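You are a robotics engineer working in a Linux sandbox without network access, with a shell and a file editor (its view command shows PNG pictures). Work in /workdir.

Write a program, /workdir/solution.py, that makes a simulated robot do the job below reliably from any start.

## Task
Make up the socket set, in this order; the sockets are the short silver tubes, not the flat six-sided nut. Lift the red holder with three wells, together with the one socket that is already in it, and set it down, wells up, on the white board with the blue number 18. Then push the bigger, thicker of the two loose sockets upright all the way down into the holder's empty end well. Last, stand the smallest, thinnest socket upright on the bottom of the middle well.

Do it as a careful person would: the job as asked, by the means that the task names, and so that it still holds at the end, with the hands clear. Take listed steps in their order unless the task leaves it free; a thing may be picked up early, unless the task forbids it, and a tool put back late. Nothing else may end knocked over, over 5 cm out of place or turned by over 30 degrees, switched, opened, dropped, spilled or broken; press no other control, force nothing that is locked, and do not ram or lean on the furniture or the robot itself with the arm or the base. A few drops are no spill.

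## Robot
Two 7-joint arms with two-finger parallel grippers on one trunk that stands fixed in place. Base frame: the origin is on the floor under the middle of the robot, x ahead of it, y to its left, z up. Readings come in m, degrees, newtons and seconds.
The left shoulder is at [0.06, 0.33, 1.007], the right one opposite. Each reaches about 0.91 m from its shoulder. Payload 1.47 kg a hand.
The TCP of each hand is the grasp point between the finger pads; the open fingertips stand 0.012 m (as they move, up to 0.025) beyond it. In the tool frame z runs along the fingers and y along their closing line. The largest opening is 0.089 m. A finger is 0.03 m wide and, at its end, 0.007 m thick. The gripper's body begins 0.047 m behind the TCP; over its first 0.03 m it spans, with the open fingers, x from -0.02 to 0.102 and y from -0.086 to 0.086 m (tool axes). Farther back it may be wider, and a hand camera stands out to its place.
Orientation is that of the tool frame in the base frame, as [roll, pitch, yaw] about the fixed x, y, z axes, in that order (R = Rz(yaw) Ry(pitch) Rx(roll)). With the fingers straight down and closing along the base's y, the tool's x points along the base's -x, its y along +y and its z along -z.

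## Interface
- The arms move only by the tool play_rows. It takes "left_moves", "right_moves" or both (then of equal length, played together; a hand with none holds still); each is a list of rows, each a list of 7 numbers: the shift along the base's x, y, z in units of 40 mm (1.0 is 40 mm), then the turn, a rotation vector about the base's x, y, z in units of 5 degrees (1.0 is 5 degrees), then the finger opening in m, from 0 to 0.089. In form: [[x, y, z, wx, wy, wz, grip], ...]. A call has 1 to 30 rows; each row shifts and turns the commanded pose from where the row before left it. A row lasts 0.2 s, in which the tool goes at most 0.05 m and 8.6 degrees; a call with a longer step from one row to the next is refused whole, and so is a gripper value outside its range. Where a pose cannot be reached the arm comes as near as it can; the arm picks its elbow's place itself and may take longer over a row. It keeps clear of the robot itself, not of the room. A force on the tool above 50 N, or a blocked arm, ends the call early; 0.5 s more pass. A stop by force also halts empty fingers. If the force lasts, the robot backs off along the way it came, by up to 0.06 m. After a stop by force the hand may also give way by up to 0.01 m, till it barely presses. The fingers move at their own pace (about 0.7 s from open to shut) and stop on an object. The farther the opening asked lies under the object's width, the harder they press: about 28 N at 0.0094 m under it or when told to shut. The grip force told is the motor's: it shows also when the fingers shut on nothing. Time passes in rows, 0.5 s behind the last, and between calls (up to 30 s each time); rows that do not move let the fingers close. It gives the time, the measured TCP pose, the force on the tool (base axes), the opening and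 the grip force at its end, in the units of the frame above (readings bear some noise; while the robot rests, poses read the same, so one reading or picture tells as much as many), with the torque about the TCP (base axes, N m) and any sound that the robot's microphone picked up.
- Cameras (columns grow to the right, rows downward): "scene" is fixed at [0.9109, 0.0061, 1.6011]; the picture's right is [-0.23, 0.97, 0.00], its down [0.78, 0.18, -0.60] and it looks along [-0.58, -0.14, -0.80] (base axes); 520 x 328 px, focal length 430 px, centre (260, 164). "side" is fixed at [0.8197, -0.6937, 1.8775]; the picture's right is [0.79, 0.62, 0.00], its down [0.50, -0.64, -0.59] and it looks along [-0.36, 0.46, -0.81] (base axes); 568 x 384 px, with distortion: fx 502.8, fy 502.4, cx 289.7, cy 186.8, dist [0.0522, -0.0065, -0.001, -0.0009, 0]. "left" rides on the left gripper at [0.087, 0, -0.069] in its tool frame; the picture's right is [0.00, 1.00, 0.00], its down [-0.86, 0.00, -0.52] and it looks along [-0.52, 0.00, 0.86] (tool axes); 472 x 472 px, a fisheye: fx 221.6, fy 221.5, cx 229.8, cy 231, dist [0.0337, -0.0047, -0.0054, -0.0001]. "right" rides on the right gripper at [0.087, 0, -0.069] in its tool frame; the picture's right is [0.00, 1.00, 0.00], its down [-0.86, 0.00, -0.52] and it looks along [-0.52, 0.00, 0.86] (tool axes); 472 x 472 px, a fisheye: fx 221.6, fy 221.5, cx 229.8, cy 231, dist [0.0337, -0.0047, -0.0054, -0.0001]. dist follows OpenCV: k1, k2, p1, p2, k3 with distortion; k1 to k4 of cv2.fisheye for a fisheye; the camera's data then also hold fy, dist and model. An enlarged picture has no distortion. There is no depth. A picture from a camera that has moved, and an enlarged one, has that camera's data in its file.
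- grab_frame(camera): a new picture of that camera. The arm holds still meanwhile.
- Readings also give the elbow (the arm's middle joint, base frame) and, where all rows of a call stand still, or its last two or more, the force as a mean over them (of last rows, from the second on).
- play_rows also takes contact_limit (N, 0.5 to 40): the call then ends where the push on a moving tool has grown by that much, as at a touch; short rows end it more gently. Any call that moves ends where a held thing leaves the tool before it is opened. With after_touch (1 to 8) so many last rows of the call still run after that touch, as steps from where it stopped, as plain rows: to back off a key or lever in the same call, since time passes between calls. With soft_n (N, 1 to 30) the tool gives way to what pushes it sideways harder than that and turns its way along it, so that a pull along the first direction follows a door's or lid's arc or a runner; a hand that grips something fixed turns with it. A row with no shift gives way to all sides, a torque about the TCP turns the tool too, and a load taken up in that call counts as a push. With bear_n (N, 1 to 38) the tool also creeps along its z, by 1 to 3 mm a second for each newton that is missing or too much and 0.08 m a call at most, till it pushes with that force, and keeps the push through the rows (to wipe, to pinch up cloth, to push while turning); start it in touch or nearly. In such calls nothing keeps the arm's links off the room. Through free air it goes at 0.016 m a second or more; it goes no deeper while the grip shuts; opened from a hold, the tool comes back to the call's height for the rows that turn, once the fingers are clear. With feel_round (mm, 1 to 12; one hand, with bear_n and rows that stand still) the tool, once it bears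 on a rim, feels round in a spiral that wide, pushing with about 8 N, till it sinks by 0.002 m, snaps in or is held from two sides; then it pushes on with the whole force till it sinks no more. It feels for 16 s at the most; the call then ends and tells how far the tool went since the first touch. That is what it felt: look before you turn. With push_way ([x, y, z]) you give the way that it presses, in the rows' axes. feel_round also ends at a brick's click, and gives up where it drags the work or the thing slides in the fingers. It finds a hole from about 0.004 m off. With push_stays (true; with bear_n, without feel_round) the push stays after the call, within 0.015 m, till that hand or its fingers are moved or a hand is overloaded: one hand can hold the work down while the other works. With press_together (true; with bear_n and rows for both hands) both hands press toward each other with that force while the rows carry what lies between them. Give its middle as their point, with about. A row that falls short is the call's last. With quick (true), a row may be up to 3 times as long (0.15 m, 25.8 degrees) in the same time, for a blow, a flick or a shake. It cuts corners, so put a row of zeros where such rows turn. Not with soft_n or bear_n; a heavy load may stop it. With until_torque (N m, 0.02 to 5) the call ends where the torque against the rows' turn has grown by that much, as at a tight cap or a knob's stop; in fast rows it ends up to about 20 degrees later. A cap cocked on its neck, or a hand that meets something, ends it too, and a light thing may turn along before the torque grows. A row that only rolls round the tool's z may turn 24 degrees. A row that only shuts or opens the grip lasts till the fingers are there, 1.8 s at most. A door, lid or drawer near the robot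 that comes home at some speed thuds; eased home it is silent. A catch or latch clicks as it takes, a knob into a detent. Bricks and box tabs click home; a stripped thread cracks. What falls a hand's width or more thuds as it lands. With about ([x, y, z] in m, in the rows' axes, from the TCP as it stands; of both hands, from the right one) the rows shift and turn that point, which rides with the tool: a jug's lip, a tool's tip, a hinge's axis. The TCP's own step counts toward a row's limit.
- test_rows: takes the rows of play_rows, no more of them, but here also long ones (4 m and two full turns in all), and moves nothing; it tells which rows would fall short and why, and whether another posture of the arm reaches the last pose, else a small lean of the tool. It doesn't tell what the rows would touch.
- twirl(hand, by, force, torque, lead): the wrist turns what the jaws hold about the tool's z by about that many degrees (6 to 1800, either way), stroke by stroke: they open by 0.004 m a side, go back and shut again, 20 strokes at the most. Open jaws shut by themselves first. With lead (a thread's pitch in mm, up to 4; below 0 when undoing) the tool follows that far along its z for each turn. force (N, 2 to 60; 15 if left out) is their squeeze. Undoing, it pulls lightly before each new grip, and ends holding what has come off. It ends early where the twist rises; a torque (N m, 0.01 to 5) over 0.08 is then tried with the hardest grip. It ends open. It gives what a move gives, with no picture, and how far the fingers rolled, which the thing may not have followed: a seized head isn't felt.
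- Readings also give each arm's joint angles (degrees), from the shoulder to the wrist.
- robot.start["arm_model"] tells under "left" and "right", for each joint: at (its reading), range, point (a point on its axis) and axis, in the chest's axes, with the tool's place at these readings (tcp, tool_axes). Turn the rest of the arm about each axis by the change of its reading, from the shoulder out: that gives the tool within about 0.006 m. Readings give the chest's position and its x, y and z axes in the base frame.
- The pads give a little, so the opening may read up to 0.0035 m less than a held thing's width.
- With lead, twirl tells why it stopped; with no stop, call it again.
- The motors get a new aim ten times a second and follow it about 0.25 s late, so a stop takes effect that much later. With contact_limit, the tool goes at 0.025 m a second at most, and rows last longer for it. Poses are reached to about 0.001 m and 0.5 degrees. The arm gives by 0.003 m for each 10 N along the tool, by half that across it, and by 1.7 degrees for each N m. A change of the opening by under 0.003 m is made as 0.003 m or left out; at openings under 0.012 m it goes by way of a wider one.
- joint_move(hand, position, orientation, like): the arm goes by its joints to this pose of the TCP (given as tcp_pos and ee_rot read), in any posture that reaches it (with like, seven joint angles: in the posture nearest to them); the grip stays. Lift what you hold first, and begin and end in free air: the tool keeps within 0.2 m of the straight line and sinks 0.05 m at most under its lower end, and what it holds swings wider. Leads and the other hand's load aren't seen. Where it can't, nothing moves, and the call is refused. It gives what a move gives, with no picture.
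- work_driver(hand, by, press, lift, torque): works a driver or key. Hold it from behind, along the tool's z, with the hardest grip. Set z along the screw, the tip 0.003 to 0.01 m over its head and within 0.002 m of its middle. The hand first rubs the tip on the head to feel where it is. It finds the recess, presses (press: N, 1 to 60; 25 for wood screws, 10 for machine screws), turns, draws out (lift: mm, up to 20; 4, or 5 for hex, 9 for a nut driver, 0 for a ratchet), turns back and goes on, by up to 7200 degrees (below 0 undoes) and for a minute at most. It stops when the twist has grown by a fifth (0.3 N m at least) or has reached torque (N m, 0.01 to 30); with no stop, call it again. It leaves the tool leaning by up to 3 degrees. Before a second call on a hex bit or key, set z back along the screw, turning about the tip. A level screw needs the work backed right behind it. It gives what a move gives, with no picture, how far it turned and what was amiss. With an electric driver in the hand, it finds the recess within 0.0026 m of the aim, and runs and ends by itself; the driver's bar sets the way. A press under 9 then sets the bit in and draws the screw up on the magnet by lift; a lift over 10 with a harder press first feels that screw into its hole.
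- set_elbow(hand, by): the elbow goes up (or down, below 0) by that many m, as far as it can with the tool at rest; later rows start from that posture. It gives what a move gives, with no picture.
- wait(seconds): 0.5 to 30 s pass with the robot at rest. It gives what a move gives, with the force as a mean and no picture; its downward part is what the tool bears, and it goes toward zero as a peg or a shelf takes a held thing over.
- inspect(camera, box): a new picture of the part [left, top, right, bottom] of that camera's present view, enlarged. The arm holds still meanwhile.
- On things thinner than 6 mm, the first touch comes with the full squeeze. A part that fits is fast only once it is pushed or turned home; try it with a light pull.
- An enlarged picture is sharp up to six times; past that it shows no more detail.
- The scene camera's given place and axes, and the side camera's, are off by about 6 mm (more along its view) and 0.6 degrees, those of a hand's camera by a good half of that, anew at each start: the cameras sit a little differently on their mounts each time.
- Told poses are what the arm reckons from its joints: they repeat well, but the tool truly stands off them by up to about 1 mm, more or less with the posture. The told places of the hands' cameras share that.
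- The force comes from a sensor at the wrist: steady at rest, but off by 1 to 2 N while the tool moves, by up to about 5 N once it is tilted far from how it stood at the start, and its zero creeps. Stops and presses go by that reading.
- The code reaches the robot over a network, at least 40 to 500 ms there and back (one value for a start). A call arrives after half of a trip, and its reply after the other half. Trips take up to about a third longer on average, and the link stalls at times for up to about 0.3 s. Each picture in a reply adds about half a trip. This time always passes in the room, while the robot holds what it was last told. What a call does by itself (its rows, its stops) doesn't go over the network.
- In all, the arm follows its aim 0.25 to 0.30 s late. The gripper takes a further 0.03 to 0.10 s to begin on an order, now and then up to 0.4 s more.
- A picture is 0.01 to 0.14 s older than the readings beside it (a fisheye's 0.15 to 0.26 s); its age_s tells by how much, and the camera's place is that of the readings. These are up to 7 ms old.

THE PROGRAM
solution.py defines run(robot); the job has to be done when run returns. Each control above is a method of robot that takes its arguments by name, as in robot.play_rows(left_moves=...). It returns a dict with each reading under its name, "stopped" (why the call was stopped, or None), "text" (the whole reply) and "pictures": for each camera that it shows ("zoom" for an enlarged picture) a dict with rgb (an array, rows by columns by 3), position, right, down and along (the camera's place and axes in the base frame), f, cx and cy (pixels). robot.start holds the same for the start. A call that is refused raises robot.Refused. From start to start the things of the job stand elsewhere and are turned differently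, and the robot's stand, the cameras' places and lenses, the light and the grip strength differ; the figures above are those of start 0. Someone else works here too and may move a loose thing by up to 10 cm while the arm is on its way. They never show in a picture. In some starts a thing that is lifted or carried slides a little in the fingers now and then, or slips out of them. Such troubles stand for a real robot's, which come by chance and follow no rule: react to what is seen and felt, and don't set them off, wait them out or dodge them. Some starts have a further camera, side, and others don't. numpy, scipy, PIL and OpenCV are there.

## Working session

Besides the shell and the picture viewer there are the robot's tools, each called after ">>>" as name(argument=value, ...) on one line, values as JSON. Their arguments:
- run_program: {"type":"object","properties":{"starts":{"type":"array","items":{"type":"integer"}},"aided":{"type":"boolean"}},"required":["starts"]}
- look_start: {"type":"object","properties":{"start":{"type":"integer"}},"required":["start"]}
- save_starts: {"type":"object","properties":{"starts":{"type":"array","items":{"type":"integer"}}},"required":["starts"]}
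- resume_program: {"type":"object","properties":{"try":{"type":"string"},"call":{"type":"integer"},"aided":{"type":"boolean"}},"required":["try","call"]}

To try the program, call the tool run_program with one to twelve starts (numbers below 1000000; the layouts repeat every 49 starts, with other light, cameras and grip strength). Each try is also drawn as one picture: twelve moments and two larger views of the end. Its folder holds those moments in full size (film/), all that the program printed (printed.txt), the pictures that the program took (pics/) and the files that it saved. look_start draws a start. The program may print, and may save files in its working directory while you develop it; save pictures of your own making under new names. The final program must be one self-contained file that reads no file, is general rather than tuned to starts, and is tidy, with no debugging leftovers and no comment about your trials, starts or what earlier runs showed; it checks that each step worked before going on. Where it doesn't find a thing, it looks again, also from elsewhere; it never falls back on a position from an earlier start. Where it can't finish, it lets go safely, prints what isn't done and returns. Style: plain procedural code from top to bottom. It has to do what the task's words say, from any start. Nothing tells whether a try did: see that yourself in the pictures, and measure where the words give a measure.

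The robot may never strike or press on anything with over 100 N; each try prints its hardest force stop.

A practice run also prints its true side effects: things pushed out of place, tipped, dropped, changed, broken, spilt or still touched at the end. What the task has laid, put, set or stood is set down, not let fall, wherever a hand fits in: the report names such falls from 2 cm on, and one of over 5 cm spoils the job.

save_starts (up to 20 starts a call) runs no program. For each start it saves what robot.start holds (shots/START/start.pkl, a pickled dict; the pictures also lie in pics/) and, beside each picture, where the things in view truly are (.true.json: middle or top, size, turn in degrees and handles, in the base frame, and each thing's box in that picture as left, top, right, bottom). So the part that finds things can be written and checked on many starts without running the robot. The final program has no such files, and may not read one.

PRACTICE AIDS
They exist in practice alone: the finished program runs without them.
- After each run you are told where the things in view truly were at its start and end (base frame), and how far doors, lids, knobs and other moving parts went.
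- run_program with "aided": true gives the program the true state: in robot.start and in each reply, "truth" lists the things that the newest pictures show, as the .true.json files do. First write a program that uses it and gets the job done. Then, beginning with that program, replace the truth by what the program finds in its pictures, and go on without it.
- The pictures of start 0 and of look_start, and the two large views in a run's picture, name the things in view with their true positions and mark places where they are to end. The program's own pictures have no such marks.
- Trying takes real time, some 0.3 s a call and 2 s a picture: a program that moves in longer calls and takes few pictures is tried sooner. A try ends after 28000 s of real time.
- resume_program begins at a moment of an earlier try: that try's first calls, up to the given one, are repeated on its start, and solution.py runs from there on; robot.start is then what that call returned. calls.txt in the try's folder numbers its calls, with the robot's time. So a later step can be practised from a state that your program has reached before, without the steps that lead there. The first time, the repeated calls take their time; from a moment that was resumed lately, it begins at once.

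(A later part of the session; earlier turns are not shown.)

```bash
        return photo(s, hand, place[:3] + 0.02 * UP, 0.078)
    return photo(s, hand, place[:3] + SOCKET_HEIGHT * UP, 0.034)


# ---------------------------------------------------------------- the survey

def scan_lane(s, hand, middle):
    """Pictures from a zigzag of places over one half of the bench."""
    use(s, hand)
    set_grip(s, hand, OPEN)
    rise(s, hand)
    pics = []
    for index, x in enumerate(np.linspace(0.34, 0.78, 8)):
        point = [x, middle + 0.03 * (-1) ** index, 0.97]
        move(s, hand, make_pose(hand, point, 0, max(0.0, (x - 0.6) * 135)))
        pics.append(photo(s, hand))
    return pics


def calibrate(s, hand, pics):
    """Find how the hand's camera sits on its mount by viewing one socket from several sides."""
    marks = spot_rings(pics, "big", WORK_CENTRE, WORK_HALF, BENCH + 0.0015)[:2]
    for _, mark in sorted(marks, key=lambda entry: abs(distance(entry[1], SHOULDER[hand]) - 0.52)):
        outward = bearing(hand, mark)
        foot = mark[:3] - max(0.0, distance(mark, SHOULDER[hand]) - 0.62) * along(outward)
        views = []
        for twist, back in ((-115, 0.0), (0, 0.09), (0, -0.05), (115, 0.0)):
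            point = [*(foot - back * along(outward))[:2], TRAVEL_Z]
            travel(s, hand, make_pose(hand, point, outward + twist))
            pic = close_photo(s, hand, "big", mark)
            fits = [(fit_ring(pic, name, np.array([*mark[:2], base + SOCKET_HEIGHT]), 0.016), base)
                    for name, base in (("big", BENCH), ("seated", BENCH + WELL_FLOOR))]
            top, _, seen = max(fits, key=lambda fit: fit[0][2])[0]
            if seen < 0.5:
                break
            views.append((pic, project(pic, top)))
        else:
            holder = s.place["holder"]
            inside = holder is not None and on_block("holder", holder, mark, 0.005)
            height = BENCH + SOCKET_HEIGHT + WELL_FLOOR * inside

            def errors(x):
                top = [x[6] / 1000, x[7] / 1000, height]
                off = [(project(mounted(pic, x[:6]), top) - pixel) / pic["f"] / 0.0015 for pic, pixel in views]
                return np.concatenate([*off, x[:3] / 2.5, x[3:6] / 0.25])

            result = least_squares(errors, [0] * 6 + [*(mark[:2] * 1000)])
            if abs(result.fun[:-6]).max() < 4:
                s.mount[hand] = result.x[:6]
                s.calibrated.add(hand)
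                return


def choose_socket(s, name, candidates, cloud=None):
    """The best candidate that is not in the holder, stands as high as a socket and has not failed a close look."""
    rated = []
    for score, place in candidates:
        taken = [s.place[other] for other in ("big", "small") if other != name and s.place[other] is not None]
        holder = s.place["holder"]
        if any(distance(place, other) < 0.015 for other in taken) or \
                (holder is not None and on_block("holder", holder, place)):
            continue
        if cloud is not None:
            gap = np.hypot(*(cloud[:, :2] - place[:2]).T)
            level = abs(cloud[:, 2] - place[2] - SOCKET_HEIGHT) < 0.007
            score -= 0.3 * ((level & (gap < 0.012)).sum() < 20)
            score -= 0.15 * ((level & (gap > 0.02) & (gap < 0.026)).sum() > 60)
        rated.append((score - 0.12 * sum(distance(place, dud) < 0.012 for dud in s.duds[name]), place))
    score, place = max(rated, key=lambda entry: entry[0], default=(0.0, None))
    return place if score > 0.3 else None


def locate(s, name, pics, centre, half, cloud=None):
    """Search a stretch of the bench for a thing in these pictures; its rough place or None."""
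    board = s.place["board"]
    bases = [BENCH] + [BENCH + BLOCK["board"][2]] * (name != "board" and board is not None)

    def stands(place):
        return name == "board" or board is None or on_block("board", board, place) == (place[2] > BENCH)

    if name not in BLOCK:
        found = [entry for base in bases for entry in spot_rings(pics, name, centre, half, base)]
        return choose_socket(s, name, [entry for entry in found if stands(entry[1])], cloud)
    found = [spot_block(pics, name, centre, half, base) for base in bases]
    found = [entry for entry in found if entry[0] > 0.4 and stands(entry[1])]
    place = max(found, key=lambda entry: entry[0], default=(0.0, None))[1]
    if name == "holder" and place is not None:
        ends = [spot_rings(pics, "seated", place[:3] + way * along(place[3]), (0.024, 0.024), place[2] + WELL_FLOOR)
                for way in (WELL["seated"], WELL["big"])]
        first, second = (end[0][0] if end else 0.0 for end in ends)
        if "big" in s.inside:
            place[3] += 180 * (abs(wrap(place[3] - s.holder_yaw)) > 90)
        elif second > first:
            place[3] += 180
    return place


def survey(s):
    """Look over the whole bench with both hands: where the parts are and what stands around them."""
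    lanes = {}
    for hand, middle in (("left", 0.13), ("right", -0.17)):
        lanes[hand] = scan_lane(s, hand, middle + 0.02 * (s.surveys % 3 - 1) * (s.surveys > 0))
        if hand not in s.calibrated:
            pics = sum(lanes.values(), [])
            s.place["holder"] = locate(s, "holder", pics, WORK_CENTRE, WORK_HALF)
            calibrate(s, hand, pics)
            lanes[hand] = [mounted(pic, s.mount[hand]) for pic in lanes[hand]]
    s.surveys += 1
    pics = sum(lanes.values(), [])
    cloud, level = (np.vstack(part) for part in zip(*(relief(lane) for lane in lanes.values())))
    s.place = dict.fromkeys(s.place)
    for name in ("board", "holder", "big", "small"):
        if name not in s.inside:
            s.place[name] = locate(s, name, pics, WORK_CENTRE, WORK_HALF, cloud)
    for name, place in s.place.items():
        if place is None:
            continue
        if name in BLOCK:
            own = on_block(name, place, cloud, 0.012) & (cloud[:, 2] < place[2] + (0.05 if name == "holder" else 0.022))
        else:
            own = np.hypot(*(cloud[:, :2] - place[:2]).T) < RING[name][1] + 0.009
        cloud = cloud[~own]
    s.clutter = np.unique(np.round(cloud / 0.004), axis=0) * 0.004
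    s.bench = cKDTree(level[:, :2])


def look_again(s, hand, name, near):
    """A thing is not where it was: search around that place with this hand and the fixed cameras."""
    s.place[name] = None
    s.duds[name].append(near)
    for camera in (hand, "scene", "side"):
        if camera in s.robot.start["pictures"]:
            pic = photo(s, camera) if camera in SIDE else photo(s, camera, near, 0.24 if name == "board" else 0.16)
            half = 0.26 if name == "board" else 0.19
            s.place[name] = locate(s, name, [pic], near, (half, half))
            if s.place[name] is not None:
                return


def check(s, hand, name):
    """Measure a thing from where the hand is; if it is gone, search for it and say false."""
    place = s.place[name]
    s.pic = close_photo(s, hand, name, place)
    found = measure(s.pic, name, place)
    if found is None:
        look_again(s, hand, name, place)
        return False
    s.place[name] = found
    return True


# ---------------------------------------------------------------- planning

def obstacles(s, without):
    """Points that fill the clutter and the parts, those named left out."""
    parts = [s.clutter] + [top_points(name, place) for name, place in s.place.items()
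                           if place is not None and name not in without and name not in s.inside]
    if s.place["holder"] is not None and "sockets" not in without:
        parts += [top_points(name, well_place(s.place["holder"], name)) for name in s.inside]
    tops = np.vstack(parts)
    points = np.vstack([tops - drop * UP for drop in np.arange(0, 0.1, 0.01)])
    return np.unique(np.round(points[points[:, 2] > BENCH + 0.003] / 0.003), axis=0) * 0.003


def clearance(pose, opening, points):
    """The least gap between the hand and the points."""
    points = points[np.hypot(*(points[:, :2] - pose[:2]).T) < 0.13 + 0.003 * abs(pose[4])]
    tip, y = fingertip(opening), opening / 2
    boxes = np.array([[-0.015, 0.015, y + 0.008, tip - 0.018, tip],            # x from, to; y to; z from, to
                      [-0.016, 0.016, y + 0.015, tip - 0.04, tip - 0.018],
                      [-0.016, 0.016, y + 0.042, tip - 0.075, tip - 0.04],
                      [-0.025, 0.025, 0.075, -0.077, -0.047],
                      [0.0, 0.105, 0.018, -0.11, -0.047],
                      [-0.06, 0.045, 0.06, -0.3, -0.077]])[:, :, None]
    x, y, z = ((points - pose[:3]) @ axes(pose)).T
    gaps = np.stack([np.maximum(boxes[:, 0] - x, x - boxes[:, 1]), abs(y) - boxes[:, 2],
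                     np.maximum(boxes[:, 3] - z, z - boxes[:, 4])]).clip(0)
    return np.sqrt((gaps ** 2).sum(0)).min(initial=0.1)


def grasp_pose(hand, name, place, heading, tilt, deep=False):
    """The tool pose that holds a thing standing at this place. Unless deep, a socket's foot stays free."""
    corner = 0.003 if name == "holder" else 0.008 if deep else 0.0165
    pose = make_pose(hand, place, heading, tilt)
    tip = place[:3] + (corner + 0.015 * np.sin(np.radians(tilt))) * UP
    if name == "holder":
        tip -= 0.008 * along(place[3])
    return make_pose(hand, tip - fingertip(WIDTH[name]) * axes(pose)[:, 2], heading, tilt)


def spread(name):
    return WIDTH[name] + (0.024 if name == "holder" else 0.018)


def rate(hand, pose, opening, points):
    """The cost of working at a pose, from the room around the hand and the strain on the arm."""
    if not reachable(hand, pose):
        return np.inf
    gap = clearance(pose, opening, points)
    return (np.inf if gap < 0.001 else 400 * max(0.0, 0.012 - gap) + 40 * max(0.0, 0.025 - gap)
            + abs(pose[3] - bearing(hand, pose)) / 300 + 20 * max(0.0, stretch(hand, pose) - 0.625))


def goal_place(s, name, yaw=0.0):
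    if name == "holder":
        return np.array([*s.place["board"][:2], BENCH + BLOCK["board"][2], yaw])
    return well_place(s.place["holder"], name)


def plan_goal(s, hand, name, tilt, skew):
    """The best way to put a thing where it belongs, as (cost, heading, place); skew is its yaw in the hand."""
    if tilt > (30 if name == "holder" else 15):
        return np.inf, None, None
    points = obstacles(s, ("board", "holder", "sockets") if name == "holder" else ("board", "holder", name))
    first = 0 if name == "holder" else s.place["holder"][3]
    choices = []
    for heading in first + np.arange(0, 360, 15):
        place = goal_place(s, name, heading + skew)
        cost = rate(hand, grasp_pose(hand, name, place, heading, tilt), WIDTH[name] + 0.012, points)
        if name != "holder":                            # jaws across the holder, camera over its longer part
            cost += abs(np.sin(np.radians(heading - first))) + 0.4 * (name == "big") * np.cos(np.radians(heading - first))
        choices.append((cost, heading, place))
    return min(choices, key=lambda choice: choice[0])


def plan_rest(s, hand, name, tilt, skew, start):
    """The best free spot on the bench from which the right hand can take a thing on, fingers straight down."""
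    points = obstacles(s, (name, "sockets") if name == "holder" else (name,))
    plan = cKDTree(points[:, :2])
    choices = [(np.inf, None, None)]
    for spot in level_grid([0.54, -0.02], (0.2, 0.26), 0.02, BENCH).reshape(-1, 3):
        if not 0.4 < distance(spot, SHOULDER["right"]) < 0.66:
            continue
        around = spot + 0.05 * np.array([along(a) for a in range(0, 360, 45)])
        if s.bench.query(around[:, :2])[0].max() > 0.025:
            continue
        for heading in bearing(hand, spot) + np.arange(-90, 91, 30):
            place = np.array([*spot, heading + skew])
            room = plan.query(top_points(name, place)[:, :2])[0].min()
            if room > 0.012 and reachable(hand, grasp_pose(hand, name, place, heading, tilt, True)):
                cost = 60 * max(0.0, 0.045 - room) + 3 * distance(spot, start)
                choices.append((cost + abs(heading - bearing(hand, spot)) / 300, heading, place))
    choices.sort(key=lambda choice: choice[0])
    for cost, heading, place in choices[:-1]:
        if clearance(grasp_pose(hand, name, place, heading, tilt, True), spread(name), points) > 0.01:
            return cost, heading, place
    return choices[-1]


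def plan_grasp(s, name):
    """Choose hand, heading and tilt for a thing: straight to its goal if that can be done, else via a rest."""
    place = s.place[name]
    points = obstacles(s, (name, "sockets") if name == "holder" else (name,))
    headings = place[3] + np.array([0, 180]) if name == "holder" else np.arange(0, 360, 10)
    plans = []
    for hand in SIDE:
        for tilt in range(0, 51, 5):
            for direct in (True, False):
                costs = [rate(hand, grasp_pose(hand, name, place, heading, tilt, not direct), spread(name), points)
                         for heading in headings]
                heading = headings[np.argmin(costs)]
                cost = min(costs) + tilt / 15 + 0.1 * (hand != s.hand)
                if cost < np.inf:
                    cost += plan_goal(s, hand, name, tilt, place[3] - heading)[0] if direct else 3.5
                    plans.append((cost, SimpleNamespace(hand=hand, heading=heading, tilt=tilt, direct=direct)))
    for cost, plan in sorted(plans, key=lambda entry: entry[0]):
        if cost < np.inf and (plan.direct or
                              plan_rest(s, plan.hand, name, plan.tilt, place[3] - plan.heading, place)[0] < np.inf):
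            return plan
    raise RuntimeError(f"no hand can take the {name}")


# ---------------------------------------------------------------- handling

def take(s, name, plan):
    """Look, close in, look again and grip. False if the thing has moved or was missed."""
    hand, skew = plan.hand, plan.heading - s.place[name][3]

    def grasp():
        place = s.place[name]
        return grasp_pose(hand, name, place, place[3] + skew, plan.tilt, not plan.direct)

    use(s, hand)
    rise(s, hand)
    s.grip[hand] = spread(name)
    travel(s, hand, raised(grasp(), 0.05))
    if not check(s, hand, name):
        return False
    move(s, hand, raised(grasp(), 0.04), 0.0012)
    if feel_down(s, hand, tool_pose(s, hand)[2] - grasp()[2], 4, 0.003):
        raise RuntimeError(f"the fingers met something beside the {name}")
    if not check(s, hand, name):
        return False
    move(s, hand, grasp(), 0.0012)
    set_grip(s, hand, 0.0)
    if abs(s.now[hand + "_gripper_width"] - WIDTH[name]) > 0.004:
        set_grip(s, hand, spread(name))
        raise RuntimeError(f"the fingers missed the {name}")
    point, turn = tool_frame(s, hand)
    s.held = SimpleNamespace(name=name, hand=hand, skew=-skew, foot=(s.place[name][:3] - point) @ turn,
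                             origin=s.place[name])
    s.place[name] = None
    return True


def pose_for(s, place, heading, tilt):
    """The tool pose that stands the held thing at a place."""
    pose = make_pose(s.held.hand, place, heading, tilt)
    return make_pose(s.held.hand, place[:3] - axes(pose) @ s.held.foot, heading, tilt)


def carry(s, goal, above):
    """Lift the held thing well clear of what lies on its way and bring it over a pose."""
    held, hand = s.held, s.held.hand
    start = tool_pose(s, hand)
    points = obstacles(s, ())
    hang = (axes(start) @ held.foot)[2]
    path = start + np.outer(np.linspace(0, 1, 25), goal - start)
    size = 0.085 if held.name == "holder" else 0.04
    near = cKDTree(path[:, :2]).query(points[:, :2])[0] < size
    height = max(start[2], goal[2] + above, points[near, 2].max(initial=BENCH + 0.012) + 0.022 - hang)
    while height < TRAVEL_Z and min(clearance(raised(pose, height - pose[2]), WIDTH[held.name], points)
                                    for pose in path) < 0.02:
        height += 0.01
    height = min(height, TRAVEL_Z)
    move(s, hand, raised(start, height - start[2]))
    move(s, hand, raised(goal, height - goal[2]))
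    if height > goal[2] + above + 0.003:
        move(s, hand, raised(goal, above))


def check_hold(s, pic):
    """Measure how the socket sits in the fingers now; the tilt of the tool at which it is upright."""
    held = s.held
    point, turn = tool_frame(s, held.hand)
    expected = point + turn @ held.foot + SOCKET_HEIGHT * UP
    top, axis, seen = fit_ring(pic, held.name, expected, 0.014, turn[:, 1])
    pose = tool_pose(s, held.hand)
    if seen < 0.5:
        return pose[4]
    held.foot = (top - SOCKET_HEIGHT * axis - point) @ turn
    lean = np.degrees(np.arcsin(axis @ along(pose[3])))
    return pose[4] + (lean if abs(lean) > 1.5 else 0.0)


def release(s, place):
    hand, name = s.held.hand, s.held.name
    set_grip(s, hand, WIDTH[name] + 0.012)
    s.place[name], s.held = place, None
    move(s, hand, raised(tool_pose(s, hand), 0.03))
    s.grip[hand] = 0.075
    move(s, hand, raised(tool_pose(s, hand), 0.04))


def set_down(s, place, heading, tilt):
    """Lower the held thing onto the bench or the board until it bears, and let go."""
    hand = s.held.hand
    if s.held.name != "holder":
        tilt = check_hold(s, close_photo(s, hand, s.held.name, tool_frame(s, hand)[0] - 0.045 * UP))
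    move(s, hand, raised(pose_for(s, place, heading, tilt), 0.02))
    if not feel_down(s, hand, 0.045, 4, 0.0015) or not holding(s, hand):
        raise RuntimeError(f"the {s.held.name} did not come to rest")
    release(s, place)


def insert(s, heading, tilt):
    """Lower the held socket into its well. False if it met the rim."""
    hand, name = s.held.hand, s.held.name
    goal = pose_for(s, goal_place(s, name), heading, tilt)
    move(s, hand, raised(goal, 0.019), 0.001)
    touched = feel_down(s, hand, 0.027, 4)
    short = tool_pose(s, hand)[2] - goal[2]
    if not touched or not holding(s, hand):
        raise RuntimeError(f"the {name} socket found no bottom")
    if short > 0.0105 or (name == "small" and short > 0.005):
        move(s, hand, raised(goal, 0.035))
        return False
    if name == "big":
        feel_down(s, hand, short + 0.016, 30)
    s.inside.add(name)
    release(s, None)
    return True


def deliver(s, plan):
    """Bring the held thing to its goal, or to a rest on the bench if this grip cannot get there."""
    name, hand, tilt = s.held.name, plan.hand, plan.tilt
    target = "board" if name == "holder" else "holder"
    for _ in range(5 * plan.direct):
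        if s.place[target] is None:
            break
        cost, heading, place = plan_goal(s, hand, name, tilt, s.held.skew)
        if cost == np.inf:
            break
        carry(s, pose_for(s, place, heading, tilt), 0.035)
        yaw = s.place[target][3]
        if not check(s, hand, target):
            continue
        if name == "holder":
            set_down(s, goal_place(s, name, place[3]), heading, tilt)
            return
        tilt = check_hold(s, s.pic)
        if insert(s, heading + s.place[target][3] - yaw, tilt):
            return
    rest(s, tilt)


def rest(s, tilt):
    """Stand the held thing on a free spot of the bench, or else where it came from."""
    held = s.held
    start = tool_pose(s, held.hand)
    cost, heading, place = plan_rest(s, held.hand, held.name, tilt, held.skew, start)
    if cost == np.inf:
        place = held.origin
        heading = place[3] - held.skew
    carry(s, pose_for(s, place, heading, tilt), 0.03)
    set_down(s, place, heading, tilt)


def go_over(s, point):
    """Bring a hand that reaches there, fingers straight down and across the holder, over a point."""
    yaw = s.place["holder"][3]
    for hand in sorted(SIDE, key=lambda hand: hand != s.hand):
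        poses = [make_pose(hand, point, heading) for heading in (yaw + 180, yaw)]
        poses = [pose for pose in poses if reachable(hand, pose)]
        if poses:
            pose = min(poses, key=lambda pose: abs(pose[3] - tool_pose(s, hand)[3]))
            if hand == s.hand and distance(pose, tool_pose(s, hand)) < 0.08:
                move(s, hand, pose)
            else:
                travel(s, hand, pose)
            return hand
    raise RuntimeError("no hand reaches over the holder")


def press_home(s):
    """Press on the big socket with shut fingers and feel whether it is down."""
    hand = go_over(s, goal_place(s, "big")[:3] + 0.095 * UP)
    if not review(s, hand):
        return
    top = goal_place(s, "big")[:3] + SOCKET_HEIGHT * UP
    set_grip(s, hand, 0.0)
    move(s, hand, make_pose(hand, top + (fingertip(0.0) + 0.014) * UP, tool_pose(s, hand)[3]), 0.0012)
    touched = feel_down(s, hand, 0.02, 4) and feel_down(s, hand, 0.03, 38)
    s.pressed = touched and abs(tool_pose(s, hand)[2] - fingertip(0.0) - top[2]) < 0.002
    s.grip[hand] = 0.0
    move(s, hand, raised(tool_pose(s, hand), 0.03))
    s.grip[hand] = 0.075
    move(s, hand, raised(tool_pose(s, hand), 0.04))


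def review(s, hand):
    """Check from above that the holder and the sockets put in it are in place."""
    if not check(s, hand, "holder"):
        return False
    s.holder_yaw = s.place["holder"][3]
    gone = set()
    for name in s.inside:
        place = goal_place(s, name)
        found = measure(s.pic, name, place)
        if found is None or distance(found, place) > (0.011 if name == "small" else 0.007):
            gone.add(name)
    s.missing = gone
    return not gone


def holder_on_board(s):
    holder, board = s.place["holder"], s.place["board"]
    return holder is not None and board is not None and holder[2] > BENCH and distance(holder, board) < 0.02


def recover(s):
    """After a mishap: put down what is still held, find what was dropped, and get the hand clear."""
    hand = s.hand
    if s.held and holding(s, hand):
        rest(s, tool_pose(s, hand)[4])
    elif s.held:
        name, s.held = s.held.name, None
        near = tool_frame(s, hand)[0]
        rise(s, hand)
        set_grip(s, hand, OPEN)
        look_again(s, hand, name, np.array([*near[:2], BENCH, 0.0]))
    else:
        move(s, hand, raised(tool_pose(s, hand), 0.02))
        rise(s, hand)


def next_step(s):
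    """Do the first thing that is still to do. True once the whole job is seen to be done."""
    if not holder_on_board(s):
        name = "holder"
    elif "big" not in s.inside:
        name = "big"
    elif not s.pressed:
        press_home(s)
        return False
    elif "small" not in s.inside:
        name = "small"
    else:
        return review(s, s.hand)
    if any(s.place[part] is None for part in (name, "board", "holder")):
        survey(s)
        return False
    plan = plan_grasp(s, name)
    if take(s, name, plan):
        deliver(s, plan)
        if name == "holder" and holder_on_board(s):
            review(s, plan.hand)
            check(s, plan.hand, "board")
    return False


def run(robot):
    s = SimpleNamespace(
        robot=robot, now=robot.start, hand="left", parked=set(), grip=dict.fromkeys(SIDE, OPEN),
        mount={hand: np.zeros(6) for hand in SIDE}, calibrated=set(), surveys=0, pic=None,
        place=dict.fromkeys(("board", "holder", "big", "small")), clutter=np.zeros((0, 3)), bench=None,
        duds={name: [] for name in ("board", "holder", "big", "small")},
        inside={"seated"}, missing=set(), holder_yaw=0.0, pressed=False, held=None)
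    done = False
    for _ in range(14):
        try:
            done = next_step(s)
        except (RuntimeError, robot.Refused) as trouble:
            print("Trouble:", trouble)
            recover(s)
        if done or s.surveys > 2:
            break
    rise(s, s.hand)
    print("The socket set is made up." if done else "Not done.")
E
cat > dev/shim.py <<'E'


# ======== development logging ========
import pickle as _pk, time as _tm, traceback as _tb
_OUT = open("out.txt", "w"); _LOG = []; _T = {"clock": 0, "depth": 0, "truth": {}}
def _fmt(v):
    if isinstance(v, np.ndarray):
        return "[" + " ".join(f"{x:.4f}" if abs(x) < 1.5 else f"{x:.1f}" for x in v) + "]" if v.ndim == 1 and len(v) < 10 else f"<{v.shape}>"
    if isinstance(v, (float, np.floating)): return f"{v:.4g}"
    if isinstance(v, dict): return f"pic{v.get('n')}" if "rgb" in v else "{..}"
    if isinstance(v, SimpleNamespace): return "" if hasattr(v, "robot") else _fmt(list(vars(v).values()))
    if isinstance(v, (list, tuple)): return "(" + ", ".join(_fmt(x) for x in v[:5]) + ")"
    return str(v)
def _P(*a): print(f"{_T['clock']:6.1f}", " " * _T["depth"], *a, file=_OUT, flush=True)
def _wrap(name, pre=False):
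    f = globals()[name]
    def g(*a, **k):
        head = name + "(" + ", ".join(x for x in map(_fmt, a) if x) + ")"
        if pre: _P(">", head); _T["depth"] += 1
        t = _tm.process_time()
        try: r = f(*a, **k)
        finally: _T["depth"] -= pre
        t = _tm.process_time() - t
        if not pre or r is not None: _P("<" if pre else "=", name if pre else head, "->", _fmt(r), f"[{t:.1f}s]" if t > 1 else "")
        if name in ("fit_ring", "fit_block"): _LOG.append((name, a[0].get("n"), a[1:], r))
        if name == "calibrate": _P("mount", _fmt(a[0].mount[a[1]]))
        if name == "survey": _LOG.append(("survey", a[0].clutter, dict(a[0].place), dict(a[0].mount))); _P("places", {k: _fmt(v) for k, v in a[0].place.items()})
        return r
    globals()[name] = g
class _Robot:
    def __init__(self, r): self.r = r; self.start = r.start; self.Refused = r.Refused; self.n = 0
    def __getattr__(self, name):
        def call(**k):
            self.n += 1
            q = getattr(self.r, name)(**k)
            _T["clock"] = q.get("clock", _T["clock"])
            for p in q.get("pictures", {}).values(): p["n"] = self.n
            if name == "play_rows":
                h = "left" if "left_moves" in k else "right"
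                if "contact_limit" in k or q["stopped"] or "reach" in q["text"] or "sound" in q["text"] or "heard" in q["text"]:
                    extra = [l for l in q["text"].split("\n") if not l.startswith(("left_", "right_", "clock", "chest", "stopped")) and "allow a turn" not in l]
                    _P(f"#{self.n}", h, k.get("contact_limit"), q[h + "_tcp_pos"], "F", q[h + "_contact_force"], "w", q[h + "_gripper_width"], (q["stopped"] or "")[:90], str(extra)[:150] if extra else "")
                _LOG.append(("move", self.n, h, {a: b for a, b in q.items() if a.startswith(h) or a == "clock"}))
            for t in q.get("truth") or []:
                if t["name"] in ("socket", "socket holder", "number board"):
                    key = (t["name"], t["size"][0]); val = (t["centre"], t["yaw"], t["tilt"])
                    if q.get("pictures") and _T["truth"].get(key) != val: _T["truth"][key] = val; _P("   truth", key, val)
            return q
        return call
_photo = photo
def photo(s, *a, **k):
    p = _photo(s, *a, **k)
    _LOG.append(("pic", p["n"], dict({a: b for a, b in p.items() if a != "rgb"}, png=cv2.imencode(".png", p["rgb"])[1])))
    return p
for _n in ("fit_ring", "fit_block", "locate", "plan_grasp", "check_hold", "plan_rest"): _wrap(_n)
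for _n in ("survey", "calibrate", "take", "deliver", "rest", "insert", "set_down", "press_home", "review", "recover", "look_again", "carry"): _wrap(_n, True)
_run = run
def run(robot):
    try: _run(_Robot(robot))
    except Exception: _P(_tb.format_exc()); raise
    finally: _pk.dump(_LOG, open("log.pkl", "wb"))
E
cat > dev/build.sh <<'E'
cd /workdir; cat dev/core.py dev/shim.py > solution.py; python3 -m py_compile solution.py
E
sh dev/build.sh; cd dev; cat > t1.py <<'E'
from lib import *
import core as C, time, sys
from types import SimpleNamespace
from scipy.spatial.transform import Rotation as Rot
from sweep2 import draw
def mk(l):
    h=l['cam']; R=Rot.from_euler('xyz',l['r'][h+'_ee_rot'],degrees=True).as_matrix(); p=np.array(l['r'][h+'_tcp_pos'])
    return C.mounted(dict(l['pic'],tool=(p,R),camera=h),np.zeros(6))
ims=[]
for st in (7,9,23,26,10,33):
    L=pickle.load(open(f'../runs/006_start{st}/log.pkl','rb'))
    pics=[mk(l) for l in L if l['tag']=='survey']
    t=time.time()
    cloud,level=(np.vstack(p) for p in zip(*(C.relief([p for p in pics if p['camera']==h]) for h in C.SIDE)))
    t1=time.time()
    s=SimpleNamespace(place=dict.fromkeys(("board","holder","big","small")),duds={n:[] for n in("board","holder","big","small")},inside={'seated'})
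    o=''
    for n,(tn,w) in zip(s.place,(('number board',.2),('socket holder',.04),('socket',.026),('socket',.018))):
        s.place[n]=p=C.locate(s,n,pics,C.WORK_CENTRE,C.WORK_HALF,cloud)
        T=[t for t in truth(st) if t['name']==tn and t['size'][0]==w][0]
        o+=f" {n} "+('None' if p is None else f"{((p[:2]-T['centre'][:2])*1000).round()} {C.wrap(p[3]-T['yaw']):.0f}")
    print(st,o,round(t1-t,1),round(time.time()-t1,1))
    v=draw(cloud); b=draw(level+[0,0,0.01]); v[(v.sum(2)==0)&(b.sum(2)>0)]=60
    ims.append(cv2.resize(v,None,fx=1.3,fy=1.3,interpolation=cv2.INTER_NEAREST))
cv2.imwrite('m1.png',np.vstack([np.hstack(ims[:3]),np.hstack(ims[3:])]))
E
python3 t1.py
```

```text
7  board [7. 1.] -180 holder [ 2. -3.] -88 big [ 2. -1.] -175 small [4. 0.] 117 9.4 21.1
9  board [4. 4.] 178 holder [2. 0.] -90 big None small [2. 0.] 170 8.2 19.9
23  board [7. 1.] -180 holder [ 0. -1.] -89 big [0. 0.] -104 small None 8.6 21.6
26  board [3. 3.] -180 holder [6. 0.] -90 big [6. 1.] 2 small [2. 3.] 38 8.9 21.8
10  board [1. 0.] 178 holder [ 1. -1.] -90 big [2. 1.] 45 small [ 3. -1.] -72 9.1 21.7
33  board [5. 1.] -179 holder [3. 3.] -91 big [4. 4.] -143 small [4. 3.] 82 9.4 22.7
```

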